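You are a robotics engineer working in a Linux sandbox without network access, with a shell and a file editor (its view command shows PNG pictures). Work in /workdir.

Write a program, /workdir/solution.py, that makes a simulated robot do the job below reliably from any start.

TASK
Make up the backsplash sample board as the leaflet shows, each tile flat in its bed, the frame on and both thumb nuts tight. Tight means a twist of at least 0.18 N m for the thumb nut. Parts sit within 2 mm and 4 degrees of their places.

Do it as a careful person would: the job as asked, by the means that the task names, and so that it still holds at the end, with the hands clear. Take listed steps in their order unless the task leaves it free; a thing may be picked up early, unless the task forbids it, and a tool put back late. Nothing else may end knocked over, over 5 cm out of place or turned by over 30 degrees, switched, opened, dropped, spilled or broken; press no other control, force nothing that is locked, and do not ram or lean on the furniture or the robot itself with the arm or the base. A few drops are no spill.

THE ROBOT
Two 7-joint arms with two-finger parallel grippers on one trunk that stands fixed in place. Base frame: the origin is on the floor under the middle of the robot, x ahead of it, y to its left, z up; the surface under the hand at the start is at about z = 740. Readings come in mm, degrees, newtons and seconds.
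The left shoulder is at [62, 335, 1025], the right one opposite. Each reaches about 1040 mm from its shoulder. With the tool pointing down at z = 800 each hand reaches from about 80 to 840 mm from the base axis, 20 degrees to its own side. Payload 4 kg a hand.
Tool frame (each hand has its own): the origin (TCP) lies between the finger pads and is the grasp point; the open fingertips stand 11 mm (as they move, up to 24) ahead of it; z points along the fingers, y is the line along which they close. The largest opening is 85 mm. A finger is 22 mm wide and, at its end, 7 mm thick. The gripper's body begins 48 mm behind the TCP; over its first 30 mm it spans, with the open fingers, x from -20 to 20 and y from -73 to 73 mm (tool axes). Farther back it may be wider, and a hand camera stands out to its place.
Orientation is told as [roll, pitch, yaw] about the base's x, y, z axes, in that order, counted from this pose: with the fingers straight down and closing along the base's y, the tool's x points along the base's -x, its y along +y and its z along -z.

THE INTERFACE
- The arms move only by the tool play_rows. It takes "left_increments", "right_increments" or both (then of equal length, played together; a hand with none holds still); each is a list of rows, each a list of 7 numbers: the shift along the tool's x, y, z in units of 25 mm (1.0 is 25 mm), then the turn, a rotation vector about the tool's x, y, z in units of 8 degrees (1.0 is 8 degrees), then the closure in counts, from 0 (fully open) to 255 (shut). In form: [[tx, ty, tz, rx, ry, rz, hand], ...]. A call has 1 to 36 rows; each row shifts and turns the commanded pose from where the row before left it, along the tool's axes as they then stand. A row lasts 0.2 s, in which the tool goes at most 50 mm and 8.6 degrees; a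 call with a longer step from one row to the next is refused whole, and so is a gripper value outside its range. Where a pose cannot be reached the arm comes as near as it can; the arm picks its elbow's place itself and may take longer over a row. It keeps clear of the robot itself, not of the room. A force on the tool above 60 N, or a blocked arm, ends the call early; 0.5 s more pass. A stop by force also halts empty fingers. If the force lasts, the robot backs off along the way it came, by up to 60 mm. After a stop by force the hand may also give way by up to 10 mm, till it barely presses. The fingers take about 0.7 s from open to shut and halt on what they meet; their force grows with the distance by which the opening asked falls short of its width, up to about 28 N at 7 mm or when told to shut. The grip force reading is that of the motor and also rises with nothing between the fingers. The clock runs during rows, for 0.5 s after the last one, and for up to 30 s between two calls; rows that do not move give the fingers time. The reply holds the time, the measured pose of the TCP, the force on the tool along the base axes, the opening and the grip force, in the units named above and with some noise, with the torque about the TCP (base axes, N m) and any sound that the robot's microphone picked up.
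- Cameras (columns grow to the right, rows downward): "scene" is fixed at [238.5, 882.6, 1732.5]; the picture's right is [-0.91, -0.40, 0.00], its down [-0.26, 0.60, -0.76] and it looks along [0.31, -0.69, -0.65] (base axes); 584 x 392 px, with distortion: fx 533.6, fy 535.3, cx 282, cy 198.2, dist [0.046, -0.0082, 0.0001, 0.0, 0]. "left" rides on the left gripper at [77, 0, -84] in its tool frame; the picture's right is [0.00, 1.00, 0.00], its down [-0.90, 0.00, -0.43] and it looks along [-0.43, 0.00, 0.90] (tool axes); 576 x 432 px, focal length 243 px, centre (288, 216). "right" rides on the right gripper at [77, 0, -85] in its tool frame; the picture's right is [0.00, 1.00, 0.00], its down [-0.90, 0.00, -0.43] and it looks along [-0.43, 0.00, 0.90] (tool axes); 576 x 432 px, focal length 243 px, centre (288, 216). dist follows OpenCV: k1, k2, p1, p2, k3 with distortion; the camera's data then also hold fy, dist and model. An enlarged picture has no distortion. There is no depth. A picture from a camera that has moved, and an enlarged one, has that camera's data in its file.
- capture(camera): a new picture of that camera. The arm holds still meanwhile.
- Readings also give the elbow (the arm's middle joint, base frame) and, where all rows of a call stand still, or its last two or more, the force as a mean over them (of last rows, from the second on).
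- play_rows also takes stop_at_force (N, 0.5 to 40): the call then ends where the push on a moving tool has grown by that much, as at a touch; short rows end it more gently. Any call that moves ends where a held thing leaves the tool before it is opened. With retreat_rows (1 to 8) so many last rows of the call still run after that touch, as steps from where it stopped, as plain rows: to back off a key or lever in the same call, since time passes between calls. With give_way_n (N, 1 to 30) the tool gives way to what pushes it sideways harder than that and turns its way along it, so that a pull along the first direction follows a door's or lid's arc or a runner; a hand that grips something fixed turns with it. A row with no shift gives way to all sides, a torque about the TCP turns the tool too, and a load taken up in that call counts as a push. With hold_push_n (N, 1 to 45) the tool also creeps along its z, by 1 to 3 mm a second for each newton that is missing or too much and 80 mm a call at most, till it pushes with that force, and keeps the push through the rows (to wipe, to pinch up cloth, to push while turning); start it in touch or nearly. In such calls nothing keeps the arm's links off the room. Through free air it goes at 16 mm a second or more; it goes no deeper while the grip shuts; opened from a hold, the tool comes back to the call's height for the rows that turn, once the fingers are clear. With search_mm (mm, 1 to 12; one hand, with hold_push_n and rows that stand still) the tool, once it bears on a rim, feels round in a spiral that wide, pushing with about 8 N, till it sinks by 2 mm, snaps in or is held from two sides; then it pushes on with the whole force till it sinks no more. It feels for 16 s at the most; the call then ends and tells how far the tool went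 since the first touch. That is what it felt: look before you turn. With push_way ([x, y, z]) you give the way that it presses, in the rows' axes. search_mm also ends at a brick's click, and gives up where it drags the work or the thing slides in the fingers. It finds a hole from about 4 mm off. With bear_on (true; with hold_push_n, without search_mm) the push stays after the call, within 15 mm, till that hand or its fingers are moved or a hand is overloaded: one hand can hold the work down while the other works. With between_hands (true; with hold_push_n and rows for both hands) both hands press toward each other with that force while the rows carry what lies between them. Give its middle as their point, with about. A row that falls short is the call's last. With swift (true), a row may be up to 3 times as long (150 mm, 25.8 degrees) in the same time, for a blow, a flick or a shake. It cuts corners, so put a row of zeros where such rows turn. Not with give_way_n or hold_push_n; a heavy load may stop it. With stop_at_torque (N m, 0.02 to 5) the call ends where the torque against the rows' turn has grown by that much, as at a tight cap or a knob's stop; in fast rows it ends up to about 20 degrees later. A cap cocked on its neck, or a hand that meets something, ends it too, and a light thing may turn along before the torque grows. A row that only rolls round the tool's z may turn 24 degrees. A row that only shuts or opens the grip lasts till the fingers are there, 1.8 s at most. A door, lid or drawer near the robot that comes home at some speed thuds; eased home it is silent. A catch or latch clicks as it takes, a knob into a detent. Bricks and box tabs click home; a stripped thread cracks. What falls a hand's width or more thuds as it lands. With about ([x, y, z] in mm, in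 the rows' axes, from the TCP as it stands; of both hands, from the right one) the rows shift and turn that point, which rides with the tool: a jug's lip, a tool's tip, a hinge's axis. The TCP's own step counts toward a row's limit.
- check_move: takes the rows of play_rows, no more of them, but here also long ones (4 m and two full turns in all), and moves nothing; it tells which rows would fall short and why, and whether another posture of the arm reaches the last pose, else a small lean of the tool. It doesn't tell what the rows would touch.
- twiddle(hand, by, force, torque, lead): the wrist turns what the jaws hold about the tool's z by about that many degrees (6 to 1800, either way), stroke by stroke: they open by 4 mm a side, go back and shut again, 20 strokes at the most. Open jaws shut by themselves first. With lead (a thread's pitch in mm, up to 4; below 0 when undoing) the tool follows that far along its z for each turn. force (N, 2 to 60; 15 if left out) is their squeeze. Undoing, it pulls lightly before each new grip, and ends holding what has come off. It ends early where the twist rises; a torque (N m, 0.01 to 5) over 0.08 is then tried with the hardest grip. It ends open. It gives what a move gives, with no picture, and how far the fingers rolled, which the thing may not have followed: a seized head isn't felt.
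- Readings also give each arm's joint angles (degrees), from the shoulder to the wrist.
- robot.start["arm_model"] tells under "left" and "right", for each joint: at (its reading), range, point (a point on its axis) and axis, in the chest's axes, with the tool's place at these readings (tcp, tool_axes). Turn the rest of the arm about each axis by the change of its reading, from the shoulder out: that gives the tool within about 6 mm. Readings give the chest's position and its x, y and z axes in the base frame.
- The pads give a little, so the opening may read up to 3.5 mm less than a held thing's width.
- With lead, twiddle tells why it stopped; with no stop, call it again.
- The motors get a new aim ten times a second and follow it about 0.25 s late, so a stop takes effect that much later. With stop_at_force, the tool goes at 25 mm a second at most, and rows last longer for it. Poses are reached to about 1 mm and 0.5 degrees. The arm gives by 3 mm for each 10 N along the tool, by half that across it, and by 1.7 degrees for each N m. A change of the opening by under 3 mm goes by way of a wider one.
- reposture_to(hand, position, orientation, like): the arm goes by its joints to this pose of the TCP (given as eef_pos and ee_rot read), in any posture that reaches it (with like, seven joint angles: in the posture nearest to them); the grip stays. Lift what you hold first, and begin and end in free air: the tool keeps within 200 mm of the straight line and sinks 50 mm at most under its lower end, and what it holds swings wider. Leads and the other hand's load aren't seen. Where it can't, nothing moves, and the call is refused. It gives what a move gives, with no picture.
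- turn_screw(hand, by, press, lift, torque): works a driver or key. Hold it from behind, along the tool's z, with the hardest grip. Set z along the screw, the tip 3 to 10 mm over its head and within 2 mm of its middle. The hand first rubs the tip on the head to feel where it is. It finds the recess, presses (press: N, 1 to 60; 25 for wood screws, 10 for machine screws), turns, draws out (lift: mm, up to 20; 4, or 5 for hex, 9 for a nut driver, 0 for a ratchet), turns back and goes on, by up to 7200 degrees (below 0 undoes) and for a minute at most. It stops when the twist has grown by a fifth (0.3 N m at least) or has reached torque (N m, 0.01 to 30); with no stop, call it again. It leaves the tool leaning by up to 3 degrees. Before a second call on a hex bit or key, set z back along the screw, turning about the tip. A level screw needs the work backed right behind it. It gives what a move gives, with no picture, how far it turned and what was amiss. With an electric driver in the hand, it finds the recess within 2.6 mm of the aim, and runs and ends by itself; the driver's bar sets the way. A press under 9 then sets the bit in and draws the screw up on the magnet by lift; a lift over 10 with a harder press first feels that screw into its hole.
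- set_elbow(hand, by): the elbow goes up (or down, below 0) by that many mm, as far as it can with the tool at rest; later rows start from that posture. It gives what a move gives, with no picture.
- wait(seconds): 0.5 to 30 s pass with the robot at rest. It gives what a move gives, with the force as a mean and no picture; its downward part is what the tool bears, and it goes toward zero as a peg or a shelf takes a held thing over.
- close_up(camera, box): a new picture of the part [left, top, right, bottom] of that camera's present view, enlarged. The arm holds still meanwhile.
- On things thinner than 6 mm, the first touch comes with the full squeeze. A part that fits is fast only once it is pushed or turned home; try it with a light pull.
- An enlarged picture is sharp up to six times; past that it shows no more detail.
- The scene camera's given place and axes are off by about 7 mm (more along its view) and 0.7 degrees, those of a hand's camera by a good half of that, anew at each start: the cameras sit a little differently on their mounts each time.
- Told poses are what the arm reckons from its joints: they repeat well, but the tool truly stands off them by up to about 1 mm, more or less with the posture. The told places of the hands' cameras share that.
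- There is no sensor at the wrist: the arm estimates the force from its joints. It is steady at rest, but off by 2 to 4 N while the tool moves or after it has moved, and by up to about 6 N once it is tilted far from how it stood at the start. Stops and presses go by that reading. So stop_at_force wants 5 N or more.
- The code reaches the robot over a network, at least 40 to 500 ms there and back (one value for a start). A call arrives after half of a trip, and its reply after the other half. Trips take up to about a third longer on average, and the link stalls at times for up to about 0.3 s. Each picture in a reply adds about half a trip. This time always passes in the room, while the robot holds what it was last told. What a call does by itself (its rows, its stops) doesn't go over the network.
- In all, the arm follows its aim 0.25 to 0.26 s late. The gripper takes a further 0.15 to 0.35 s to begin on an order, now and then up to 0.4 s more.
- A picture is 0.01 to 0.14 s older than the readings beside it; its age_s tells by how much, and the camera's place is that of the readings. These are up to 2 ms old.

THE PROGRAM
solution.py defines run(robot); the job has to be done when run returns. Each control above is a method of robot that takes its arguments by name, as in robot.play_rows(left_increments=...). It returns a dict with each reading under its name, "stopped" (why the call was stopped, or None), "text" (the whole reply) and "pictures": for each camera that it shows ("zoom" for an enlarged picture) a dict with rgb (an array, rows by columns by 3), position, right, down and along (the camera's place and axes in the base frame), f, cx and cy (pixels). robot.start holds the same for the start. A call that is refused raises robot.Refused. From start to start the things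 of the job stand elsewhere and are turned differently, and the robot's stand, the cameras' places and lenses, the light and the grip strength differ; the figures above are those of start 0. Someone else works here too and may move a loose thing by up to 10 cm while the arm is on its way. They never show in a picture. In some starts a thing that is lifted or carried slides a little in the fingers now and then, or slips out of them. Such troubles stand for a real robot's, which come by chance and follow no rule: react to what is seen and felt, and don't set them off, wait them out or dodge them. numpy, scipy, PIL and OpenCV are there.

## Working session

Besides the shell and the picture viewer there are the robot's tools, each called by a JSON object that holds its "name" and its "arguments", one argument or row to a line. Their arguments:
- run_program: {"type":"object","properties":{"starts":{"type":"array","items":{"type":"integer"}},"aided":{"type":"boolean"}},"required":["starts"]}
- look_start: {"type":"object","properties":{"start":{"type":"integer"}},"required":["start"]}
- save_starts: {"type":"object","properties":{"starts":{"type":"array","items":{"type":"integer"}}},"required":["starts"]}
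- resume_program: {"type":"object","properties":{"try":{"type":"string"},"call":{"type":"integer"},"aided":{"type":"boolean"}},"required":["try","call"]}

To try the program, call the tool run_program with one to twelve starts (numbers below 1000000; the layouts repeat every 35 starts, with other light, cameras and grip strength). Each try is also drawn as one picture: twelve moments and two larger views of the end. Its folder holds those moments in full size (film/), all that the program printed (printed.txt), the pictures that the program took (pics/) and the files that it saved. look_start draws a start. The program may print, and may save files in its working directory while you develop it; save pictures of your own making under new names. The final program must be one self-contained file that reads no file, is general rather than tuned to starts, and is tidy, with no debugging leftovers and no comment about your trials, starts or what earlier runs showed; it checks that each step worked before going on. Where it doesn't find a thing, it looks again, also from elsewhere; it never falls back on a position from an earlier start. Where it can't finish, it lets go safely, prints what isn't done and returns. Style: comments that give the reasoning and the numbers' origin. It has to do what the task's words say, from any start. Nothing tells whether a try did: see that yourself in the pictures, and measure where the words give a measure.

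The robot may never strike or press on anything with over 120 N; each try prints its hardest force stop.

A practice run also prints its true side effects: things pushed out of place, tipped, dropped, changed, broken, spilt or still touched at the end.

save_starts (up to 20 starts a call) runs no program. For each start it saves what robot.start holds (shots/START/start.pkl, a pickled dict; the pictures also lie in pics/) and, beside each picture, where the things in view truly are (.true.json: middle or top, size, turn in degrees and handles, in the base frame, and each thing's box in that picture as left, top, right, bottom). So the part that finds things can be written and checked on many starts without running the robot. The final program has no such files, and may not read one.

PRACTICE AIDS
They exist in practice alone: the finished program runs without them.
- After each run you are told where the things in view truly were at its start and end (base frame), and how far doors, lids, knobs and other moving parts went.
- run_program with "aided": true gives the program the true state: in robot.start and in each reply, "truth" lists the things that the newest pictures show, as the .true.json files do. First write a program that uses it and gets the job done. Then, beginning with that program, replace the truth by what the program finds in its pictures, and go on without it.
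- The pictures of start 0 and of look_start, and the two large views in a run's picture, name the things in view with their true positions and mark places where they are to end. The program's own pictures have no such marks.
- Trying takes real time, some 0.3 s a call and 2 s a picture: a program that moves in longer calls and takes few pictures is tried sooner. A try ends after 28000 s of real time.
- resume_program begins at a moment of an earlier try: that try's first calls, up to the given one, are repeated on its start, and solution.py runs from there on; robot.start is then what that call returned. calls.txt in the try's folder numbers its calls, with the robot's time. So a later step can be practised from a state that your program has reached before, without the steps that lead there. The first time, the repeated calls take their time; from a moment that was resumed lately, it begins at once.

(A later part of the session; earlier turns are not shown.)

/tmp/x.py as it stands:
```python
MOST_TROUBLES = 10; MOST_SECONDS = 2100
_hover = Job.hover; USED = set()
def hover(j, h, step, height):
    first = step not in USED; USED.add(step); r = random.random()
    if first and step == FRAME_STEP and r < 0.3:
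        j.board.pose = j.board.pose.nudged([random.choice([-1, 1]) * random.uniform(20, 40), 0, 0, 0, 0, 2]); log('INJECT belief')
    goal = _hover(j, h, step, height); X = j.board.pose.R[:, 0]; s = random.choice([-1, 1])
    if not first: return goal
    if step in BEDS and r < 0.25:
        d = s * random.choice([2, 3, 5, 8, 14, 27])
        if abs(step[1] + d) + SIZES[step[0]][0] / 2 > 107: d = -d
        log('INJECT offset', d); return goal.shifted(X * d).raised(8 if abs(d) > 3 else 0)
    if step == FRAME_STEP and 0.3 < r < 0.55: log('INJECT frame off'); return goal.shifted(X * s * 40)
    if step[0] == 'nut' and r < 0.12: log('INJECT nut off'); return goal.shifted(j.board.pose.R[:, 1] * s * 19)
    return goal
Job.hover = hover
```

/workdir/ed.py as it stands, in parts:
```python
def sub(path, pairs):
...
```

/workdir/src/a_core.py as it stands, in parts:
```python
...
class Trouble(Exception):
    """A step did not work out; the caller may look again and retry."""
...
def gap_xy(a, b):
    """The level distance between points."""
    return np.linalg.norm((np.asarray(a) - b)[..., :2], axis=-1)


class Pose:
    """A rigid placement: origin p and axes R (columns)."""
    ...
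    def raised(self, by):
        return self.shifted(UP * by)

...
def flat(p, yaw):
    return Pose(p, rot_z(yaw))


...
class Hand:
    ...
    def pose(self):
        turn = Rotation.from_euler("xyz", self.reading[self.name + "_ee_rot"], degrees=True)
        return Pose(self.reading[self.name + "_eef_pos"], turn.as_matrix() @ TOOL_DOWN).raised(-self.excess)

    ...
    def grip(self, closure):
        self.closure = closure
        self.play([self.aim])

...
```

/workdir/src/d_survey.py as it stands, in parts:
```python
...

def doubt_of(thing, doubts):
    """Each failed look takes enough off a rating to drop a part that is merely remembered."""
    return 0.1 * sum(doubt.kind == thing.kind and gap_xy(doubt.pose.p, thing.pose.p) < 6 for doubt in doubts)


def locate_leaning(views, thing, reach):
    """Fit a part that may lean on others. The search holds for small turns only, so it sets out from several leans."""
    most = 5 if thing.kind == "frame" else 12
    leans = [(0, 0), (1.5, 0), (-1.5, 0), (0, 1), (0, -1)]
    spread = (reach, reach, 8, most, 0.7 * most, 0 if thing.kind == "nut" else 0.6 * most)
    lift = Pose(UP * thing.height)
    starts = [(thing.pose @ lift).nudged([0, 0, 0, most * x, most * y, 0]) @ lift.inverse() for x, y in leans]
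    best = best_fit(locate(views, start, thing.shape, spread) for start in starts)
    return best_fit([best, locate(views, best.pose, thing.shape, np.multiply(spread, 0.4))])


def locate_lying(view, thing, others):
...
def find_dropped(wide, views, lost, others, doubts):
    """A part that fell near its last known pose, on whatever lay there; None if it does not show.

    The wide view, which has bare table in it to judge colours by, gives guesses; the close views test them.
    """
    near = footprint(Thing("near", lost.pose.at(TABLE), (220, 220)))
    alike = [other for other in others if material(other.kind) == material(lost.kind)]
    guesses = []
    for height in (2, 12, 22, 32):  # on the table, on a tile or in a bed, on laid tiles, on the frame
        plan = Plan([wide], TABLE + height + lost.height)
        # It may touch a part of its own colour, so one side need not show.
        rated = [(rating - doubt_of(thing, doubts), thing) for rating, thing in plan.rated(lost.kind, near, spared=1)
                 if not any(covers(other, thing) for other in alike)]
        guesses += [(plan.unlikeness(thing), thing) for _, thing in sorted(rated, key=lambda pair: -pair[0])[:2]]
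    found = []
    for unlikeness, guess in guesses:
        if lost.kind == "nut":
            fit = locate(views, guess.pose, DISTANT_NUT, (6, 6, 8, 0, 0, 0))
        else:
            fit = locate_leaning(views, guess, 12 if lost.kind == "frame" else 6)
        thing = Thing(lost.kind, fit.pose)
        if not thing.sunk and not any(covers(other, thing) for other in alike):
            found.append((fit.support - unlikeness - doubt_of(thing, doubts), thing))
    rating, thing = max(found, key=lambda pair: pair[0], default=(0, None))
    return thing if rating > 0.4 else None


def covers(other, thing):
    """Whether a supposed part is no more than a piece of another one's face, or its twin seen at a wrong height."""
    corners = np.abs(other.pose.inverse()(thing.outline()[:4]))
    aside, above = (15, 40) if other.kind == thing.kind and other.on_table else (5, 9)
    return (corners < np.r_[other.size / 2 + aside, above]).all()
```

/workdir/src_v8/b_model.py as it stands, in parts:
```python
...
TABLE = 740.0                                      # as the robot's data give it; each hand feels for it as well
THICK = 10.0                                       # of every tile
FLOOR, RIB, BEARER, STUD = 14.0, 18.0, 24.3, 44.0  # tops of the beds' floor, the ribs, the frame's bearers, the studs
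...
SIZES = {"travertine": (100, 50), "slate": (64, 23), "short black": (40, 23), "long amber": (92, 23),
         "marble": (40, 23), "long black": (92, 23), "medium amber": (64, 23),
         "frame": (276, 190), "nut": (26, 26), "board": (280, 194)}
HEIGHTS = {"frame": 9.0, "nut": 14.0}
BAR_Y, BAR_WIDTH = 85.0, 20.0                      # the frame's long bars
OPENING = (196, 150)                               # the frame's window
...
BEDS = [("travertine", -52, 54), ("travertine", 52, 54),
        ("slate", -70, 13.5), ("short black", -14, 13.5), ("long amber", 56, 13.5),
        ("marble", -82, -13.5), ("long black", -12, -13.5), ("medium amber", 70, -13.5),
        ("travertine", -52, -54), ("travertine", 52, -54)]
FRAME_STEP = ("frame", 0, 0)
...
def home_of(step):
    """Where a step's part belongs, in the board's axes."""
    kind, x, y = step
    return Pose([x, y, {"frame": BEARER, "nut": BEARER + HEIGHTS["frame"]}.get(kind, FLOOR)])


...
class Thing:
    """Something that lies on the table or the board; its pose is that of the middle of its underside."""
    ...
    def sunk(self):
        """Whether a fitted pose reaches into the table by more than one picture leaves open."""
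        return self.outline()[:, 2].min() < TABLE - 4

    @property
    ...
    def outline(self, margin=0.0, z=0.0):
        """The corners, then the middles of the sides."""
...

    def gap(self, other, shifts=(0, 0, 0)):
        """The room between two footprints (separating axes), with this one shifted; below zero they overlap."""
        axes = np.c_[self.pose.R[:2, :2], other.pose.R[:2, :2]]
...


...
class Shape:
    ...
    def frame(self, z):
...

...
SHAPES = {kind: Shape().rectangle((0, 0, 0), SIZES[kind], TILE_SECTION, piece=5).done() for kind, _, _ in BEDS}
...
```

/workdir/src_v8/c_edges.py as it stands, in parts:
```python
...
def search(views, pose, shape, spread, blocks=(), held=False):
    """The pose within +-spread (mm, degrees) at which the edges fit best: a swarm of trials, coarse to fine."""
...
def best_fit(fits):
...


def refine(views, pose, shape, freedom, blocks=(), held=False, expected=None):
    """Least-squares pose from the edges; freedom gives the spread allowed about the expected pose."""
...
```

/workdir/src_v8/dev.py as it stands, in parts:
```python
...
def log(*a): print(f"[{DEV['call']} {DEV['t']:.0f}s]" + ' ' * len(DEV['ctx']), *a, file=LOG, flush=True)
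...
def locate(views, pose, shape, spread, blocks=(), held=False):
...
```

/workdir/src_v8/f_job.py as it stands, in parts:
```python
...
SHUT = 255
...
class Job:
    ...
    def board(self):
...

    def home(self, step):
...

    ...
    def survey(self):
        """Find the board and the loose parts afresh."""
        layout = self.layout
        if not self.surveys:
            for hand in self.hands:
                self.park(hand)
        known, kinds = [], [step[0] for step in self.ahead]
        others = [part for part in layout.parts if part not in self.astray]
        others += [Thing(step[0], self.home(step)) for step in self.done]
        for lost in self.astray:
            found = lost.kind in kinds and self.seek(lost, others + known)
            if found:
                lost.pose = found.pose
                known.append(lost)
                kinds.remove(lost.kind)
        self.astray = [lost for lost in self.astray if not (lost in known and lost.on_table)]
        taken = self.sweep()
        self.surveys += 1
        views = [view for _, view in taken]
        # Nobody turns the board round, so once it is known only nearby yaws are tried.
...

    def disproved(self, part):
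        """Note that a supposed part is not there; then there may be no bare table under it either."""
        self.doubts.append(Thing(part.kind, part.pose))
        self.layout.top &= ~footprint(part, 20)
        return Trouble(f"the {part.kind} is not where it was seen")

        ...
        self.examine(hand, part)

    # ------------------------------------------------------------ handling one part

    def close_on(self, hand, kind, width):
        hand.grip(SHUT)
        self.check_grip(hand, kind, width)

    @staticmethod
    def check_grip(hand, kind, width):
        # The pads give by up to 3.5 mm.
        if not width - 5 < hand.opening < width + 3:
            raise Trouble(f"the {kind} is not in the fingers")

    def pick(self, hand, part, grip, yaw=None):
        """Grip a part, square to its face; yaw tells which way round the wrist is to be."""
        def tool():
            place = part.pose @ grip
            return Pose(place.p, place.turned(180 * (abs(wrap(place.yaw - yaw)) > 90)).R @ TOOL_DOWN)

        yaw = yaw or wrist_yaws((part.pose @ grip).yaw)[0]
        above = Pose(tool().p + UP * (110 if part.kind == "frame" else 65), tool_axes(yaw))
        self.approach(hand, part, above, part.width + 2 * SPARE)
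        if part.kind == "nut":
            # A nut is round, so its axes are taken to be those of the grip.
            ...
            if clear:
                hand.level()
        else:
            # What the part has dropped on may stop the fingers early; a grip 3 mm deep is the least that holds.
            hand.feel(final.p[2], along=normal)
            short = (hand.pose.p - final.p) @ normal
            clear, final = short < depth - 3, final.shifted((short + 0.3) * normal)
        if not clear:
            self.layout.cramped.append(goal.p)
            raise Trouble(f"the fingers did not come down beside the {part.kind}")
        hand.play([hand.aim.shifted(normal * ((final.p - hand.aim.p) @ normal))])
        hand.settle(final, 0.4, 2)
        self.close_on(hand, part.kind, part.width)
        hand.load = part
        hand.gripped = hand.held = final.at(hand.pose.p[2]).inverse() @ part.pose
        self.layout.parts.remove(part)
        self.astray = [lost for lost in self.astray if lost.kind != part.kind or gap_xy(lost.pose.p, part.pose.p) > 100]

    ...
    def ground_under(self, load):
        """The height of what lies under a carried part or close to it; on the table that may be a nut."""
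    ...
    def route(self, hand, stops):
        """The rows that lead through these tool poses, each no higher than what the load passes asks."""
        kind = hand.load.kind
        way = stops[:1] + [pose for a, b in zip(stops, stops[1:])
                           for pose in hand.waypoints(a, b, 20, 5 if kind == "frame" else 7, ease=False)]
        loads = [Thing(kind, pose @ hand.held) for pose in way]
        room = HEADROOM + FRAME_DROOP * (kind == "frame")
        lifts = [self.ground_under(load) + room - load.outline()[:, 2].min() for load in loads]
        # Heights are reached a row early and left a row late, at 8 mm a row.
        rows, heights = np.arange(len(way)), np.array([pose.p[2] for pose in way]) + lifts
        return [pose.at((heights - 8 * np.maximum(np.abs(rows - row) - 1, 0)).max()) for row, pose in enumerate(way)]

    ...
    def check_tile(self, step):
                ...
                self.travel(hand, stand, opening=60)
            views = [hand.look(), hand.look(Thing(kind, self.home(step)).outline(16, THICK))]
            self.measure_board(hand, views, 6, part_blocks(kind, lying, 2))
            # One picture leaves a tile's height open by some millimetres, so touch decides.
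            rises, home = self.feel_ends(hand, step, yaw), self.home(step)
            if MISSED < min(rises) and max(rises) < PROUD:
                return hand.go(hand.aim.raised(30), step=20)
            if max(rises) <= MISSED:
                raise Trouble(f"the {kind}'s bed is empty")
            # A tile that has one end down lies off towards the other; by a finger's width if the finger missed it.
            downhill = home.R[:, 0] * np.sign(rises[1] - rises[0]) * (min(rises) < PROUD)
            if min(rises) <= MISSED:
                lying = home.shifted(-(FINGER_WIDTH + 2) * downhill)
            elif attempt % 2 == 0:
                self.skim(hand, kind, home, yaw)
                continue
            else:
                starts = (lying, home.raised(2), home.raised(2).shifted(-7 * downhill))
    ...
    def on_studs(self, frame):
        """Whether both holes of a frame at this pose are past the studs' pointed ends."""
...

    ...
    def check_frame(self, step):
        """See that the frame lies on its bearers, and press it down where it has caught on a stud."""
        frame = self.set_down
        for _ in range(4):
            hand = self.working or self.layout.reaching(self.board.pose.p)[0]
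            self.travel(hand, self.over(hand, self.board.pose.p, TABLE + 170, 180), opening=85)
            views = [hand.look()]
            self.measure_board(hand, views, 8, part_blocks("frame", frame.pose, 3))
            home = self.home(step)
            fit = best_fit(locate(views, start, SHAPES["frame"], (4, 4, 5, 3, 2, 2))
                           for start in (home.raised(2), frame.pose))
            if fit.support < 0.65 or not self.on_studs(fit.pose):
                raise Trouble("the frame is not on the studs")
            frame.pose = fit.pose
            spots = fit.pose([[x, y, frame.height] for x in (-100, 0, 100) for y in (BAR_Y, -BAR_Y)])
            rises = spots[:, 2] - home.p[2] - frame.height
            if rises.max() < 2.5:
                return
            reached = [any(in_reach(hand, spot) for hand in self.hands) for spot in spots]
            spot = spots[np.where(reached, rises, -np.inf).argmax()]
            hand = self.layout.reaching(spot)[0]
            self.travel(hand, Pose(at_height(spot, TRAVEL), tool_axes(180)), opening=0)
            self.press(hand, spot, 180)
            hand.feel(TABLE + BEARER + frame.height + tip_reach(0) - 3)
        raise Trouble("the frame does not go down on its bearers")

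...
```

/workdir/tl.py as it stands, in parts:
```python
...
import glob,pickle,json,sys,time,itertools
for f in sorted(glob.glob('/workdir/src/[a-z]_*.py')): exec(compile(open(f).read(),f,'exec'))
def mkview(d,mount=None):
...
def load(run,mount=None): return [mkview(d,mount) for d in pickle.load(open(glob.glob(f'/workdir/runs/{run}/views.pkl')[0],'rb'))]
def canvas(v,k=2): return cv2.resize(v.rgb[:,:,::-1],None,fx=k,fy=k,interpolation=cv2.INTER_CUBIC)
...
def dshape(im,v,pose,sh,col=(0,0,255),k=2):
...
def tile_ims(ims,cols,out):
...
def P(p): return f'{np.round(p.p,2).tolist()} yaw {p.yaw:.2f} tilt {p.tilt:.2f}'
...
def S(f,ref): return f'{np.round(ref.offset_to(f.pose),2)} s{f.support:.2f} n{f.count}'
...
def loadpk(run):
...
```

```bash
cd /workdir; cat > /tmp/e1.py <<'EOF'
import sys; sys.path.insert(0,'/workdir')
from ed import sub
sub('src/d_survey.py', [
("""def doubt_of(thing, doubts):
    \"\"\"Each failed look takes enough off a rating to drop a part that is merely remembered.\"\"\"
    return 0.1 * sum(doubt.kind == thing.kind and gap_xy(doubt.pose.p, thing.pose.p) < 6 for doubt in doubts)
""",
"""def doubt_of(thing, doubts):
    \"\"\"Each failed look takes enough off a rating to drop a part that is merely remembered.\"\"\"
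    return 0.1 * sum(doubt.kind == thing.kind and gap_xy(doubt.pose.p, thing.pose.p) < 8 for doubt in doubts)


def best_frame_fit(views, fit):
    \"\"\"Half of the frame's edges agree with a pose that is off by a bar's width, so the poses beside it are tried.\"\"\"
    bar_x, bar_y = np.subtract(SIZES["frame"], OPENING) / 2
    starts = [fit.pose @ Pose([x, y, 0]) for x in (-bar_x, 0, bar_x) for y in (-bar_y, 0, bar_y) if x or y]
    return best_fit([fit] + [locate(views, start, SHAPES["frame"], (5, 5, 5, 2, 2, 2)) for start in starts])
"""),
("""    best = best_fit(locate(views, start, thing.shape, spread) for start in starts)
""",
"""    best = best_fit(locate(views, start, thing.shape, spread) for start in starts)
    if thing.kind == "frame":
        best = best_frame_fit(views, best)
"""),
])
sub('src/f_job.py', [
("""    def disproved(self, part):
        \"\"\"Note that a supposed part is not there; then there may be no bare table under it either.\"\"\"
        self.doubts.append(Thing(part.kind, part.pose))
""",
"""    def disproved(self, part, by_touch=False):
        \"\"\"Note that a supposed part is not there; then there may be no bare table under it either.

        Touch counts as three looks, since an empty bed has its tile's outline, and nearly the colour of slate.
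        \"\"\"
        self.doubts += [Thing(part.kind, part.pose)] * (3 if by_touch else 1)
"""),
("""            self.layout.cramped.append(goal.p)
            raise Trouble(f"the fingers did not come down beside the {part.kind}")
""",
"""            self.layout.cramped.append(goal.p)
            self.doubts += [] if part.on_table else [Thing(part.kind, part.pose)]
            raise Trouble(f"the fingers did not come down beside the {part.kind}")
"""),
("""        self.close_on(hand, part.kind, part.width)
        hand.load = part
""",
"""        hand.grip(SHUT)
        if not self.holds(hand, part.width):
            raise self.disproved(part, by_touch=True)
        # The part may yet come to lie where it has been missed on the board.
        self.doubts = [doubt for doubt in self.doubts if doubt.gap(self.board) > 0]
        hand.load = part
"""),
("""    @staticmethod
    def check_grip(hand, kind, width):
        # The pads give by up to 3.5 mm.
        if not width - 5 < hand.opening < width + 3:
            raise Trouble(f"the {kind} is not in the fingers")
""",
"""    @staticmethod
    def holds(hand, width):
        # The pads give by up to 3.5 mm.
        return width - 5 < hand.opening < width + 3

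    def check_grip(self, hand, kind, width):
        if not self.holds(hand, width):
            raise Trouble(f"the {kind} is not in the fingers")
"""),
("""                raise Trouble(f"the {kind}'s bed is empty")
""",
"""                raise self.disproved(Thing(kind, home), by_touch=True)
"""),
("""            fit = best_fit(locate(views, start, SHAPES["frame"], (4, 4, 5, 3, 2, 2))
                           for start in (home.raised(2), frame.pose))
            if fit.support < 0.65 or not self.on_studs(fit.pose):
                raise Trouble("the frame is not on the studs")
            frame.pose = fit.pose
""",
"""            fit = best_frame_fit(views, best_fit(locate(views, start, SHAPES["frame"], (4, 4, 5, 3, 2, 2))
                                                 for start in (home.raised(2), frame.pose)))
            if fit.support < 0.65 or not self.on_studs(fit.pose):
                raise Trouble("the frame is not on the studs")
            frame.pose = fit.pose
"""),
])
EOF
python /tmp/e1.py; echo "" > /tmp/x.py; ./build.sh /tmp/x.py; cat tl.py; cat src/dev.py | head -100; cat src/e_plan.py | head -80
```

```text
# dev loader
import glob,pickle,json,sys,time,itertools
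for f in sorted(glob.glob('/workdir/src/[a-z]_*.py')): exec(compile(open(f).read(),f,'exec'))
def mkview(d,mount=None):
    tool=Pose(*d['tool']); m=mount or (tool.inverse()@Pose(*d['camera']))
    v=View(dict(rgb=d['rgb'],f=d['f'],cx=d['centre'][0]+.5,cy=d['centre'][1]+.5),tool,m,d['opening']); v.tag=d['tag']; v.d=d
    return v
def load(run,mount=None): return [mkview(d,mount) for d in pickle.load(open(glob.glob(f'/workdir/runs/{run}/views.pkl')[0],'rb'))]
def canvas(v,k=2): return cv2.resize(v.rgb[:,:,::-1],None,fx=k,fy=k,interpolation=cv2.INTER_CUBIC)
def dl(im,v,a,b,col,k=2):
    u=(v.project(np.array([a,b]))+.5)*k-.5
    if abs(u).max()<1e4: cv2.line(im,tuple(int(x*16) for x in u[0]),tuple(int(x*16) for x in u[1]),col,1,cv2.LINE_AA,4)
def dshape(im,v,pose,sh,col=(0,0,255),k=2):
    for p,h in zip(sh.points,sh.halves): dl(im,v,pose(p-h*.5),pose(p+h*.5),col,k)
def dblock(im,v,b,col=(0,255,0),k=2):
    for s in itertools.product((1,-1),repeat=3):
        for i in range(3):
            if s[i]>0:
                t=np.array(s);t[i]=-1;dl(im,v,b.pose(b.half*s),b.pose(b.half*t),col,k)
def tile_ims(ims,cols,out):
    ims=list(ims)
    while len(ims)%cols: ims.append(ims[0]*0)
    cv2.imwrite(out,np.vstack([np.hstack(ims[i:i+cols]) for i in range(0,len(ims),cols)]))
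def P(p): return f'{np.round(p.p,2).tolist()} yaw {p.yaw:.2f} tilt {p.tilt:.2f}'
np.set_printoptions(suppress=True,linewidth=200)
S11=(2,5,8,14,20,26,27,31,34,56)
def truth11(s): return pickle.load(open(f'runs/011_start{s}/truth.pkl','rb'))
def tp(t): return flat([*t['centre'][:2],t['foot_top_z'][0]],t['yaw'])
def S(f,ref): return f'{np.round(ref.offset_to(f.pose),2)} s{f.support:.2f} n{f.count}'
def resid(v,pose,sh,bl=(),held=False,reach=.6,key=None):
    p=Profiles(v,pose,sh,reach,bl,held);o,w=p.peaks(reach);o=o/p.scale;out={}
    for k in np.flatnonzero(w>.3):
        i=p.index[k];out.setdefault(key(sh.points[i],sh.outs[i],p.crease[k]),[]).append(o[k])
    return {k:(len(x),round(float(np.median(x)),2)) for k,x in sorted(out.items())}
def load11(s):
    M=pickle.load(open('mounts11.pkl','rb'));V=load(f'011_start{s}')
    for v in V: v.camera=v.tool@Pose(*M[s,v.d['hand']])
    return V
def loadpk(run):
    V=[];f=open(glob.glob(f'/workdir/runs/{run}/views.pk')[0],'rb')
    while True:
        try: d=pickle.load(f)
        except EOFError: return V
        d['rgb']=cv2.imdecode(d['rgb'],1);v=mkview(d);v.n=len(V);V.append(v)
def sheet(V,idx,out='pics/s.png',cols=3,k=1):
    ims=[]
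    for i in idx:
        im=cv2.resize(canvas(V[i],k),(576*k,432*k));cv2.putText(im,f'v{i} {V[i].tag}',(4,16),0,.5,(0,255,255));ims.append(im)
    tile_ims(ims,cols,out)


# ======== development only: logging wrappers
import pickle, time, traceback, functools
LOG = open('log.txt', 'w')
np.set_printoptions(suppress=True, linewidth=220)
DEV = dict(t=0, call=0, n=0, job=None, truth=None, ctx=[], views=[])
def log(*a): print(f"[{DEV['call']} {DEV['t']:.0f}s]" + ' ' * len(DEV['ctx']), *a, file=LOG, flush=True)
def P(p): return f'{np.round(p.p,1).tolist()} y{p.yaw:.1f} t{p.tilt:.1f}'
def show(x):
    if isinstance(x, Hand): return x.name
    if isinstance(x, Thing): return f'{x.kind}@{np.round(x.pose.p).astype(int).tolist()}/{x.pose.yaw:.0f}'
    if isinstance(x, Pose): return P(x)
    if isinstance(x, View): return f'v{x.n}'
    if isinstance(x, Block): return 'b'
    if isinstance(x, np.ndarray): return str(np.round(x, 1).tolist())
    if isinstance(x, (list, tuple)): return '[' + ','.join(show(v) for v in x[:4]) + ('..' if len(x) > 4 else '') + ']'
    if isinstance(x, float): return f'{x:.2f}'
    return str(x)
class Spy:
    def __init__(s, r): s.r = r; s.Refused = r.Refused; s.start = r.start
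    def __getattr__(s, k):
        def f(**kw):
            out = getattr(s.r, k)(**kw); DEV['call'] += 1; DEV['t'] = out.get('time', DEV['t'])
            if 'truth' in out and k in ('capture', 'close_up'): DEV['truth'] = out['truth']
            if k in ('capture', 'close_up'): DEV['campos'] = list(out['pictures'].values())[0]['position']
            extra = [l for l in out['text'].split('\n') if not l.startswith(('left_', 'right_', 'chest', 'time', 'stopped in', 'left joints', 'right joints'))] if k in ('play_rows', 'twiddle') else []
            if k == 'twiddle' or extra or (out.get('stopped') and 'changed by as much' not in out['stopped']):
                h = DEV['job'].working; n = h.name if h else 'left'
                log('!', k, out[n + '_eef_pos'], out[n + '_opening'], (out.get('stopped') or '')[:150], ' | '.join(extra)[:250])
            return out
        return f
def trace(cls, name, after=None):
    f = getattr(cls, name)
    def g(*a, **k):
        if after is None: log('>', name, *[show(x) for x in a[1:]])
        DEV['ctx'].append(name)
        try: r = f(*a, **k)
        except Trouble as t:
            if not hasattr(t, 'said'): t.said = 1; log('TROUBLE', t)
            raise
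        finally: DEV['ctx'].pop()
        if after: after(r, *a)
        return r
    setattr(cls, name, g)
for n in 'survey pick transfer slide pull_board lay_tile check_tile put_frame check_frame put_nut check_nut screw let_go skim rub turn_over'.split(): trace(Job, n)
trace(Job, 'survey', lambda r, j: log('found', show(j.board), *[show(p) for p in j.layout.parts]))
trace(Job, 'calibrate', lambda r, j, h: log('mount', h.name, np.round(MOUNT.offset_to(h.mount), 2), P(j.board.pose)))
trace(Job, 'press', lambda r, j, h, *a: log('press', round(r - 764, 2)))
trace(Job, 'pick', lambda r, j, h, p, *a: log('picked ground', round(h.excess, 2), 'o', h.opening, 'held', np.round(h.held.p, 2), 'j', h.reading[h.name + '_joint angles']))
trace(Hand, "settle", lambda r, h, goal, *a: a and a[0] < .3 and log("settled", np.round(goal.offset_to(h.pose), 2)))
trace(Job, "seek", lambda r, j, lost, *a: log("seek", show(lost), "->", r and P(r.pose), [(t["centre"], t["yaw"], t["tilt"]) for t in DEV["truth"] or [] if gap_xy(t["centre"], lost.pose.p) < 90 and t["size"][0] == lost.size[0]]))
trace(Hand, 'feel', lambda r, h, lowest, *a: DEV['ctx'][-1] in ('put_frame', 'put_nut', 'slide', 'pull_board', 'transfer', 'turn_over', 'skim') and log('feel', r, round(h.pose.p[2] - lowest, 1)))
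_look = Hand.look
def look(h, *a):
    v = _look(h, *a); v.n = DEV['n']; DEV['n'] += 1; j = DEV['job']; T = lambda p: p and (p.p, p.R)
    d = dict(tag='/'.join(DEV['ctx']), hand=h.name, rgb=v.rgb, f=v.f, centre=v.centre, tool=T(v.tool), camera=T(v.camera), opening=v.opening, truth=DEV['truth'],
             board=T(j.board and j.board.pose), done=list(j.done), load=h.load and h.load.kind, held=T(h.held), gripped=T(h.gripped), call=DEV['call'], told=v.tool.inverse()(DEV['campos']))
    d['rgb'] = cv2.imencode('.png', d['rgb'])[1]
    pickle.dump(d, open('views.pk', 'ab'))
    return v
Hand.look = look
_locate = locate
def locate(views, pose, shape, spread, blocks=(), held=False):
    f = _locate(views, pose, shape, spread, blocks, held)
    name = [k for k, s in {**SHAPES, 'upturned': UPTURNED_NUT}.items() if s.halves is shape.halves] or ['board']
    if not {'calibrate', 'seek', 'lean', 'measure_load'} & set(DEV['ctx']):
        log('fit', name[0], 'H' if held else '', show(views), spread[0], np.round(pose.offset_to(f.pose), 2), f's{f.support:.2f} n{f.count}')
    return f
def note_truth(r, j, step):
    if DEV['truth']:
        h = j.home(step).p; t = min([t for t in DEV['truth'] if 'board' not in t['name'] and ('frame' in t['name']) == (step[0] == 'frame')], key=lambda t: gap_xy(t['centre'], h))
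        log('TRUTH', step, t['foot_top_z'], t['tilt'], np.round(np.array(t['centre'][:2]) - h[:2], 1))
for n in ('check_tile', 'check_frame', 'check_nut'): trace(Job, n, note_truth)
trace(Job, 'measure_load', lambda r, j, h, v: log('load', show(v), h.load.kind, np.round(h.gripped.offset_to(h.held), 2)))
import random
INJECT = 0
_carry, _follow = Job.carry, Hand.follow
def carry(j, h, place):
    DEV['inject'] = random.random() < INJECT and 'let_go' not in DEV['ctx']; DEV['carrying'] = 1
    try: _carry(j, h, place)
    finally: DEV['inject'] = False
def follow(h, poses):
    if DEV.get('inject') and len(poses) > 8:
        DEV['inject'] = False; k = random.randrange(1, len(poses) - 3); way = [h.aim] + poses[:k + 3][-36:]
        rows = [np.r_[q[:3] / 25, q[3:] / 8].tolist() + [255] for q in (a.offset_to(b) for a, b in zip(way, way[1:]))]
        for r in rows[-4:]: r[6] = counts(h.opening + 6)
        h.reading = h.robot.play_rows(**{h.name + '_increments': rows}); h.aim = way[-1]; h.grip(255)
        log('INJECT drop', h.load.kind, P(h.pose @ h.held)); raise Trouble('injected drop')
    _follow(h, poses)
Job.carry, Hand.follow = carry, follow
def run(robot):
    DEV['job'] = job = Job(Spy(robot)); t0 = time.process_time()
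    try: job.run()
    except Exception: log(traceback.format_exc()); print('CRASH', traceback.format_exc()[-400:])
    log('END cpu', round(time.process_time() - t0))
_lean = locate_leaning
def locate_leaning(views, thing, reach):
    DEV['ctx'].append('lean'); f = _lean(views, thing, reach); DEV['ctx'].pop()
    log('lean', show(views), show(thing), P(f.pose), f's{f.support:.2f} n{f.count}'); return f


# ---------------------------------------------------------------- planning: reach and room

REACH = 705.0        # level distance from the shoulder at which the fingers still stand upright, 150 mm over the table
TIP_TO_WRIST = WRIST + tip_reach(0)
MOST_LEAN = 50.0     # beyond it the gripper's body would come near the table
WINDOW = 112.0       # the last joint has room to spare at tool yaws within this of 180
FINGER_WIDTH, FINGER_THICK = 22.0, 7.0
SPARE = 5.0          # between each open finger and the part
OVERHANG = 28.0      # the most by which the board may pass the table's edge; beyond it a foot would drop off
# Leans of the tool between which a nut is swung to turn it over; at the second the camera is 35 mm over the table.
SWING = (52.0, -35.0)
# Plans are compared by their effort, in mm of sliding; picking up and putting down a part counts as much as 100.
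HANDLING = 100.0


def in_reach(hand, points, spare=0.0):
    return gap_xy(points, hand.shoulder) <= REACH - spare


def wrist_yaws(yaw):
    """The tool yaws that the wrist allows for a grip along yaw, the more relaxed one first."""
    yaws = [y for y in (yaw % 180, yaw % 180 + 180) if abs(y - 180) <= WINDOW]
    return sorted(yaws, key=lambda y: abs(y - 180))


def grips_on(kind):
    """Where a part may be gripped, in its own axes; the fingers close along y."""
    if kind == "frame":
        return [flat([x, y, 0], 0) for x in (0, 25, -25) for y in (BAR_Y, -BAR_Y)]
    return [flat([0, 0, 0], yaw) for yaw in (range(0, 180, 30) if kind == "nut" else [0])]


def jaws(part, grip):
    """The footprint of the open fingers round a part."""
    return Thing("jaws", part.pose @ grip, (FINGER_WIDTH + 2, part.width + 2 * (SPARE + FINGER_THICK)))


def crowded(part, other, shifts, spare=0.0):
    """Whether the shifted part would lie too near the other for being put down and picked up again."""
    fingers = jaws(part, grips_on(part.kind)[0])
    # The survey may have each of the two 3 mm off.
    return (part.gap(other, shifts) < 9 + spare) | (fingers.gap(other, shifts) < 6 + spare)


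def level_shifts(most, step):
    ticks = np.arange(-most, most + 1, step)
    return np.array([[x, y, 0.0] for x in ticks for y in ticks])


def swept(thing, shift):
    """The footprints that a thing passes through."""
    shares = np.linspace(0, 1, 2 + int(np.linalg.norm(shift) / 15))
    return [Thing(thing.kind, thing.pose.shifted(share * shift)) for share in shares]


def pressing_pose(hand, part):
    """Shut fingertips that bear on a part with their near edge, leaning out as far as the arm's length asks."""
    # The frame is pressed on the middle of one of its bars, clear of the holes.
    spots = [[0, BAR_Y, 0], [0, -BAR_Y, 0], [108, 0, 0], [-108, 0, 0]] if part.kind == "frame" else [[0, 0, 0]]
    point = min(part.pose(spots), key=lambda spot: gap_xy(spot, hand.shoulder)) + UP * part.height
    out = at_height(point - hand.shoulder, 0)
    lean = np.degrees(np.arcsin(np.clip((np.linalg.norm(out) - REACH + 5) / TIP_TO_WRIST, 0, 1)))
    axes = tool_axes(azimuth(out) + 180, np.cross(unit(out), UP) * np.clip(lean, 8, MOST_LEAN))
    return Pose(point - axes @ [-FINGER_WIDTH / 2, 0, tip_reach(0)], axes)


class Layout:
    """What lies where, and where things can go. Plans name the loose parts that are in their way."""

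    def __init__(self, hands):
        self.hands = hands
        self.board = None
        self.parts = []
        self.cramped = []  # places beside which the fingers did not get down to the table
        self.top = np.zeros(CELLS, bool)
        self.room = None                # for each cell, how far it lies inside the table top
        self.outside = np.zeros(CELLS)  # and how far beyond the table's outline
```

```bash
cd /workdir; cat > t37.py <<'EOF'
from tl import *
import re
from multiprocessing import Pool
def seek(a):
    run,k,doubt=a
    L=[l for l in open(f'runs/{run}/log.txt') if ' seek ' in l]; V=loadpk(run)
    S3=[v for v in V if v.tag.endswith('seek')]; l=L[k]
    m=re.search(r'seek ([a-z ]+)@\[(-?\d+), (-?\d+), (-?\d+)\]/(-?\d+) -> (.*)',l); vs=S3[3*k:3*k+3]
    lost=Thing(m[1],flat([float(m[i]) for i in(2,3,4)],float(m[5]))); d=vs[0].d; B=Pose(*d['board'])
    D=[Thing('slate',B@home_of(BEDS[2]))]*3 if doubt else []
    t=time.time()
    r=find_dropped(vs[2],vs[:2],lost,[Thing(s[0],B@home_of(tuple(s))) for s in d['done']],D)
    return f"{run} {m[1]} | {r and P(r.pose)} | old {m[6][:120]} {time.time()-t:.0f}s"
def cf(i):
    V=loadpk('024_start54'); v=V[i]; home=Pose(*v.d['board'])@home_of(FRAME_STEP)
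    f=locate([v],home.raised(2),SHAPES['frame'],(4,4,5,3,2,2)); g=best_frame_fit([v],f)
    return f'v{i} {v.tag} {S(f,home)} -> {S(g,home)}'
if __name__=='__main__':
    cv2.setNumThreads(1)
    with Pool(6) as p:
        for r in p.map(seek,[('024_start47',k,1) for k in range(1,7)]+[('024_start54',k,0) for k in range(7)]): print(r)
        for r in p.map(cf,[112,119,175,182,194,201]): print(r)
EOF
nproc; OMP_NUM_THREADS=1 OPENBLAS_NUM_THREADS=1 timeout 550 python t37.py; grep ' seek ' runs/024_start54/log.txt | cut -c1-150
```

```text
2
[749 1262s]   seek frame@[632, 114, 764]/-16 -> [581.4, 157.3, 759.7] y4.3 t8.7 [([579.0, 178.0, 762.0], 5.0, 8)]
[779 1338s]   seek frame@[580, 156, 762]/5 -> [582.9, 157.3, 761.9] y4.5 t8.8 [([579.0, 178.0, 762.0], 5.0, 8)]
[809 1413s]   seek frame@[580, 153, 771]/4 -> None [([579.0, 178.0, 762.0], 5.0, 8)]
[830 1472s]   seek frame@[580, 153, 771]/4 -> [583.3, 157.4, 762.3] y4.4 t9.0 [([579.0, 178.0, 762.0], 5.0, 8)]
[861 1545s]   seek frame@[581, 153, 771]/4 -> [581.0, 157.3, 759.6] y4.6 t8.6 [([579.0, 178.0, 762.0], 5.0, 8)]
[893 1618s]   seek frame@[582, 156, 758]/5 -> [623.8, 181.0, 759.2] y4.5 t8.5 [([579.0, 178.0, 762.0], 5.0, 8)]
[969 1773s]   seek frame@[644, 158, 764]/-30 -> [592.1, 237.0, 757.2] y168.3 t7.8 []
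```

```bash
cd /workdir; cat > t38.py <<'EOF'
from t37 import *
print(cf(112),flush=True); print(cf(175),flush=True); print(cf(194),flush=True)
print(seek(('024_start54',0,0)),flush=True)
print(seek(('024_start47',2,1)),flush=True)
EOF
timeout 200 python t38.py
```

```text
v112 check_frame/check_frame [ 1.46 -0.24 -1.38 -0.13  0.    0.03] s0.78 n136 -> [-39.33  -0.22  -1.46  -0.12  -0.07  -0.01] s0.94 n180
v175 check_frame/check_frame [-0.92 -0.58 -1.    1.69  0.   -0.18] s0.72 n125 -> [-41.23   0.26  -1.47   0.07  -0.01  -0.1 ] s0.98 n174
v194 check_frame/check_frame [ 1.37  0.35 -1.19  0.08 -0.03 -0.43] s0.96 n173 -> [ 1.37  0.35 -1.19  0.08 -0.03 -0.43] s0.96 n173
024_start54 frame | [581.42, 157.25, 759.7] yaw 4.30 tilt 8.73 | old [581.4, 157.3, 759.7] y4.3 t8.7 [([579.0, 178.0, 762.0], 5.0, 8)] 24s
024_start47 slate | [615.46, 98.04, 782.46] yaw 80.69 tilt 6.12 | old [639.6, 98.1, 777.5] y81.4 t7.5 [([591.0, 31.0, 763.0], 124.0, 0)] 7s
```

```bash
cd /workdir; cat > t39.py <<'EOF'
from tl import *
V=loadpk('024_start54'); S3=[v for v in V if v.tag.endswith('seek')][:3]
print([t for t in S3[0].d['truth'] if 'frame' in t['name']])
f=locate_leaning(S3[:2],Thing('frame',flat([581,157,760],4.3)),12); print(P(f.pose),f.support,f.count)
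ims=[]
for v in S3:
    im=canvas(v,1); dshape(im,v,f.pose,SHAPES['frame'],k=1); ims.append(im)
for y in (-20,20):
  for sp in ((5,5,5,2,2,2),(8,8,8,4,3,2)):
    g=locate(S3[:2],f.pose@Pose([0,y,0]),SHAPES['frame'],sp); print(y,P(g.pose),g.support,g.count)
tile_ims(ims,2,'pics/s.png')
EOF
timeout 100 python t39.py
```

```text
[{'name': 'sample frame', 'centre': [579.0, 178.0, 762.0], 'size': [276.0, 190.0, 9.0], 'yaw': 5.0, 'tilt': 8, 'foot_top_z': [737.0, 788.0]}]
[580.07, 177.34, 756.62] yaw 4.55 tilt 8.92 0.8630202324213654 313
-20 [581.42, 157.27, 759.69] yaw 4.30 tilt 8.73 0.7013943419992107 242
-20 [581.42, 157.27, 759.69] yaw 4.29 tilt 8.73 0.6880256611092551 238
20 [578.58, 198.91, 756.47] yaw 4.14 tilt 7.07 0.5093403669724298 158
20 [578.48, 199.87, 755.46] yaw 4.34 tilt 7.11 0.5027954474511219 159
```

View /workdir/pics/s.png

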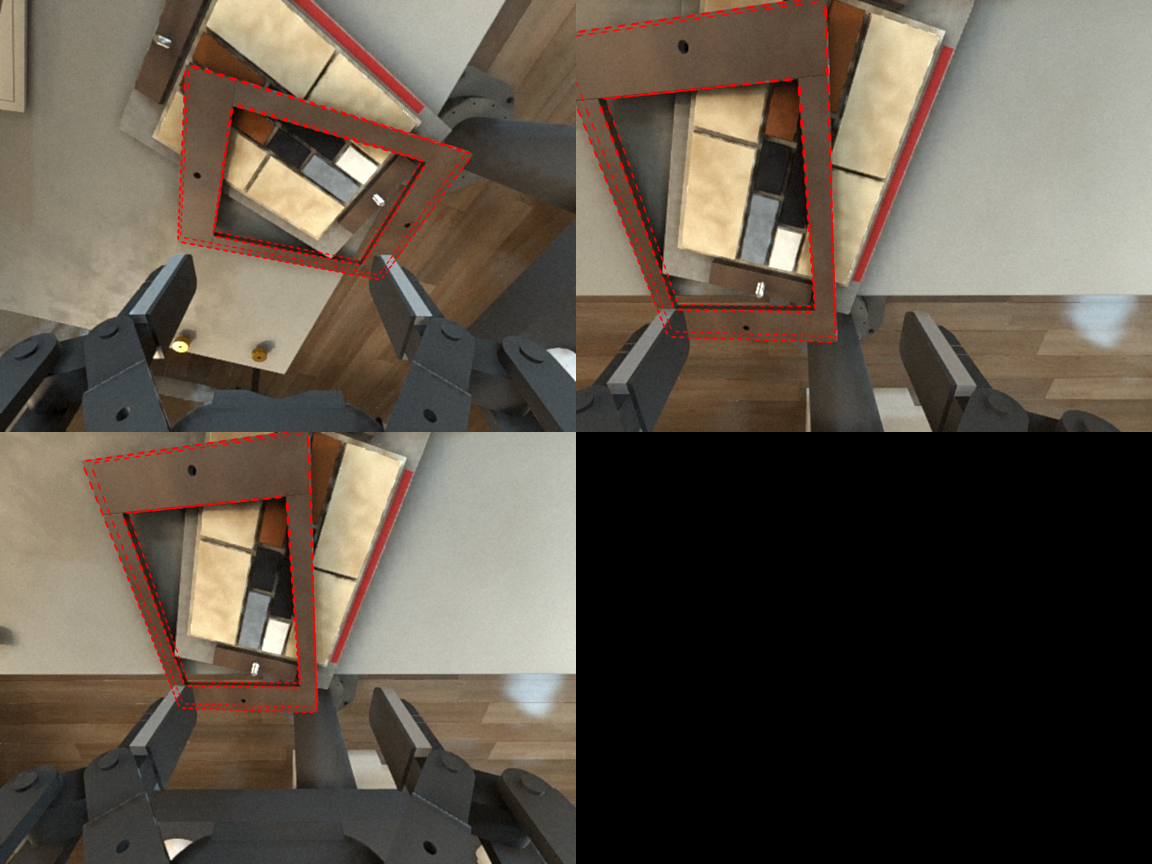

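```bash
cd /workdir; grep -n "\.height" src/[a-f]_*.py | grep -i board; cat > /tmp/e2.py <<'EOF'
import sys; sys.path.insert(0,'/workdir')
from ed import sub
sub('src/b_model.py', [
("""        return self.outline()[:, 2].min() < TABLE - 4
""","""        return self.foot < TABLE - 3 - 0.02 * self.size[0]

    @property
    def foot(self):
        return self.outline()[:, 2].min()
"""),
("""HEIGHTS = {"frame": 9.0, "nut": 14.0}""", """HEIGHTS = {"frame": 9.0, "nut": 14.0, "board": BEARER}"""),
])
sub('src/d_survey.py', [
("""        if not thing.sunk and not any(covers(other, thing) for other in alike):
""","""        # It rests on something, if only on an overlooked tile; two views tell heights to 5 mm.
        floats = thing.foot > max([TABLE + THICK] + [other.top for other in others if thing.gap(other) < 0]) + 5
        if not (thing.sunk or floats or any(covers(other, thing) for other in alike)):
"""),
])
sub('src/f_job.py', [
("""        others += [Thing(step[0], self.home(step)) for step in self.done]
        for lost in self.astray:
            found = lost.kind in kinds and self.seek(lost, others + known)
""","""        others += [Thing(step[0], self.home(step)) for step in self.done]
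        for lost in self.astray:
            found = lost.kind in kinds and self.seek(lost, others + known + [self.board])
"""),
("self.ground_under(load) + room - load.outline()[:, 2].min()", "self.ground_under(load) + room - load.foot"),
])
EOF
python /tmp/e2.py; cat > t38.py <<'EOF'
from tl import *
import re, tl
_l=tl.locate_leaning
def ll(views,thing,reach):
    f=_l(views,thing,reach); t=Thing(thing.kind,f.pose)
    s=[refine([v],f.pose,t.shape,(.7,.7,.7,.5,.5,.5)).support for v in views]
    print('   ',P(f.pose),f'foot {t.foot:.0f} s{f.support:.2f} n{f.count}',np.round(s,2)); return f
tl.locate_leaning=ll
run='024_start47'
L=[l for l in open(f'runs/{run}/log.txt') if ' seek ' in l]; V=loadpk(run); S3=[v for v in V if v.tag.endswith('seek')]
for k in range(1,7):
    m=re.search(r'seek ([a-z ]+)@\[(-?\d+), (-?\d+), (-?\d+)\]/(-?\d+) -> (.*)',L[k]); vs=S3[3*k:3*k+3]
    lost=Thing(m[1],flat([float(m[i]) for i in(2,3,4)],float(m[5]))); d=vs[0].d; B=Pose(*d['board'])
    r=find_dropped(vs[2],vs[:2],lost,[Thing('board',B)]+[Thing(s[0],B@home_of(tuple(s))) for s in d['done']],[Thing('slate',B@home_of(BEDS[2]))]*3)
    print(k,r and P(r.pose),flush=True)
EOF
timeout 200 python t38.py
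```

```text
    [591.34, 29.45, 754.69] yaw 123.01 tilt 0.80 foot 754 s0.90 n77 [0.89 0.96]
    [572.54, 134.17, 742.97] yaw 170.31 tilt 13.41 foot 735 s0.64 n44 [0.69 0.73]
    [591.49, 29.26, 754.77] yaw 124.29 tilt 3.99 foot 752 s0.86 n76 [0.89 0.94]
    [572.85, 134.33, 744.03] yaw 170.30 tilt 14.11 foot 736 s0.67 n44 [0.64 0.73]
    [591.43, 29.41, 754.81] yaw 123.58 tilt 2.10 foot 754 s0.86 n76 [0.89 0.94]
    [573.12, 133.83, 744.92] yaw 170.27 tilt 14.25 foot 737 s0.68 n42 [0.69 0.71]
    [591.58, 29.5, 755.24] yaw 123.79 tilt 2.60 foot 754 s0.88 n78 [0.89 0.94]
    [616.41, 104.62, 779.83] yaw 80.96 tilt 9.68 foot 778 s0.75 n57 [0.79 0.79]
1 [591.34, 29.45, 754.69] yaw 123.01 tilt 0.80
    [589.28, 28.38, 752.06] yaw 124.61 tilt 5.20 foot 749 s0.58 n69 [0.61 0.6 ]
    [569.84, 133.82, 755.7] yaw 171.40 tilt 11.67 foot 752 s0.57 n32 [0.68 0.  ]
    [589.89, 28.43, 753.33] yaw 123.84 tilt 3.08 foot 752 s0.64 n73 [0.33 0.91]
    [569.15, 132.27, 753.8] yaw 171.48 tilt 6.25 foot 752 s0.56 n36 [0.69 0.  ]
    [589.08, 29.92, 753.75] yaw 123.41 tilt 1.70 foot 753 s0.60 n67 [0.87 0.67]
    [614.67, 103.07, 771.78] yaw 80.82 tilt 8.40 foot 770 s0.50 n56 [0.   0.71]
    [591.34, 31.61, 762.54] yaw 119.04 tilt 11.14 foot 756 s0.54 n48 [0.65 0.46]
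    [615.46, 98.04, 782.46] yaw 80.69 tilt 6.12 foot 781 s0.71 n56 [0.71 0.69]
2 [589.89, 28.43, 753.33] yaw 123.84 tilt 3.08
    [591.19, 29.86, 754.81] yaw 123.58 tilt 3.40 foot 753 s0.63 n55 [0.74 0.88]
    [570.35, 135.17, 734.57] yaw 170.71 tilt 6.42 foot 731 s0.64 n42 [0.66 0.6 ]
    [591.78, 31.36, 758.11] yaw 122.59 tilt 3.62 foot 757 s0.70 n63 [0.81 0.68]
    [614.72, 106.54, 756.22] yaw 80.79 tilt 28.01 foot 750 s0.50 n61 [0.71 0.  ]
    [591.27, 29.28, 755.18] yaw 126.01 tilt 8.88 foot 750 s0.69 n56 [0.81 0.91]
    [611.4, 107.03, 752.79] yaw 80.95 tilt 8.35 foot 751 s0.50 n52 [0.71 0.  ]
    [590.69, 30.27, 761.6] yaw 119.84 tilt 26.13 foot 752 s0.75 n45 [0.9 0.7]
    [614.92, 101.92, 782.48] yaw 80.81 tilt 9.01 foot 780 s0.66 n55 [0.71 0.71]
3 [590.69, 30.27, 761.6] yaw 119.84 tilt 26.13
    [590.0, 30.34, 754.91] yaw 123.52 tilt 1.41 foot 754 s0.68 n82 [0.89 0.31]
    [570.6, 133.88, 755.45] yaw 171.53 tilt 9.88 foot 752 s0.62 n31 [0.68 0.76]
    [590.64, 29.37, 754.89] yaw 123.49 tilt 1.31 foot 754 s0.68 n84 [0.34 0.91]
    [571.22, 133.68, 757.23] yaw 171.15 tilt 11.45 foot 755 s0.61 n33 [0.68 0.36]
    [590.66, 29.3, 754.85] yaw 123.66 tilt 1.85 foot 754 s0.70 n86 [0.34 0.91]
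    [571.53, 133.59, 758.0] yaw 171.07 tilt 12.22 foot 756 s0.57 n32 [0.63 0.36]
    [588.23, 28.02, 761.82] yaw 123.15 tilt 29.70 foot 756 s0.66 n55 [0.52 0.81]
    [617.62, 97.96, 784.8] yaw 80.89 tilt 0.68 foot 785 s0.63 n43 [0.56 0.52]
4 [590.66, 29.3, 754.85] yaw 123.66 tilt 1.85
    [590.76, 29.44, 755.02] yaw 124.36 tilt 3.52 foot 753 s0.61 n51 [0.27 0.89]
    [571.3, 134.86, 738.64] yaw 170.36 tilt 10.85 foot 732 s0.64 n39 [0.66 0.56]
    [590.65, 29.53, 754.87] yaw 123.61 tilt 1.45 foot 754 s0.66 n53 [0.29 0.89]
    [567.62, 132.7, 745.94] yaw 171.97 tilt 28.36 foot 734 s0.59 n40 [0.45 0.68]
    [594.23, 31.91, 763.06] yaw 122.68 tilt 5.34 foot 761 s0.63 n67 [0.75 0.66]
    [611.24, 106.06, 753.26] yaw 80.99 tilt 11.27 foot 751 s0.50 n52 [0.   0.71]
    [594.25, 31.88, 763.12] yaw 122.78 tilt 5.15 foot 761 s0.65 n67 [0.77 0.64]
    [615.72, 104.59, 779.67] yaw 83.32 tilt 16.04 foot 770 s0.62 n45 [0.6  0.65]
5 [590.65, 29.53, 754.87] yaw 123.61 tilt 1.45
    [589.6, 29.32, 752.92] yaw 123.44 tilt 1.46 foot 752 s0.64 n79 [0.83 0.88]
    [571.31, 135.13, 743.73] yaw 169.10 tilt 11.57 foot 737 s0.59 n35 [0.71 0.76]
    [589.71, 29.51, 753.41] yaw 123.52 tilt 1.59 foot 752 s0.66 n80 [0.87 0.88]
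    [610.5, 107.9, 739.71] yaw 80.92 tilt 14.44 foot 737 s0.56 n67 [0.71 0.71]
    [589.74, 29.6, 753.61] yaw 123.43 tilt 1.34 foot 753 s0.66 n80 [0.87 0.88]
    [609.97, 107.81, 738.22] yaw 80.77 tilt 10.97 foot 736 s0.50 n65 [0.71 0.71]
    [593.01, 31.16, 763.77] yaw 123.31 tilt 3.15 foot 763 s0.61 n76 [0.5 0.5]
    [615.84, 99.37, 785.05] yaw 81.32 tilt 9.66 foot 782 s0.57 n43 [0.71 0.71]
6 [589.71, 29.51, 753.41] yaw 123.52 tilt 1.59
```

```bash
cd /workdir; cat > /tmp/e3.py <<'EOF'
import sys; sys.path.insert(0,'/workdir')
from ed import sub
sub('src/d_survey.py', [
("""            found.append((fit.support - unlikeness - doubt_of(thing, doubts), thing))
""","""            # A steep lean hides some of the edges that would speak against it.
            found.append((fit.support - unlikeness - doubt_of(thing, doubts) - 0.003 * fit.pose.tilt, thing))
"""),
])
EOF
python /tmp/e3.py; rm -rf src_v9; cp -r src src_v9; ./build.sh final; cat build.sh; awk 'length>120' solution.py; python -m pyflakes solution.py 2>&1 | head; python -c "import solution"; wc -l solution.py; grep -n "open(\|pickle\|log(" solution.py | head
```

```text
#!/bin/bash
cd /workdir
if [ "$1" = final ]; then cat src/[a-z]_*.py > solution.py; else cat src/[a-z]_*.py src/dev.py $1 > solution.py; fi
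python3 -m pyflakes solution.py 2>/dev/null | head; python3 -c "import ast;ast.parse(open('solution.py').read())"
cd /tmp && python3 -c "import runpy;runpy.run_path(\"/workdir/solution.py\")"
python3.13: No module named pyflakes
2086 solution.py
844:        colours = np.log(self.rgb[face & (self.source == source)] + 4)
848:        ground = np.log(np.median(self.rgb[tuple(self.plain_cells[np.argsort(away)[:200]].T)], 0) + 4)
```

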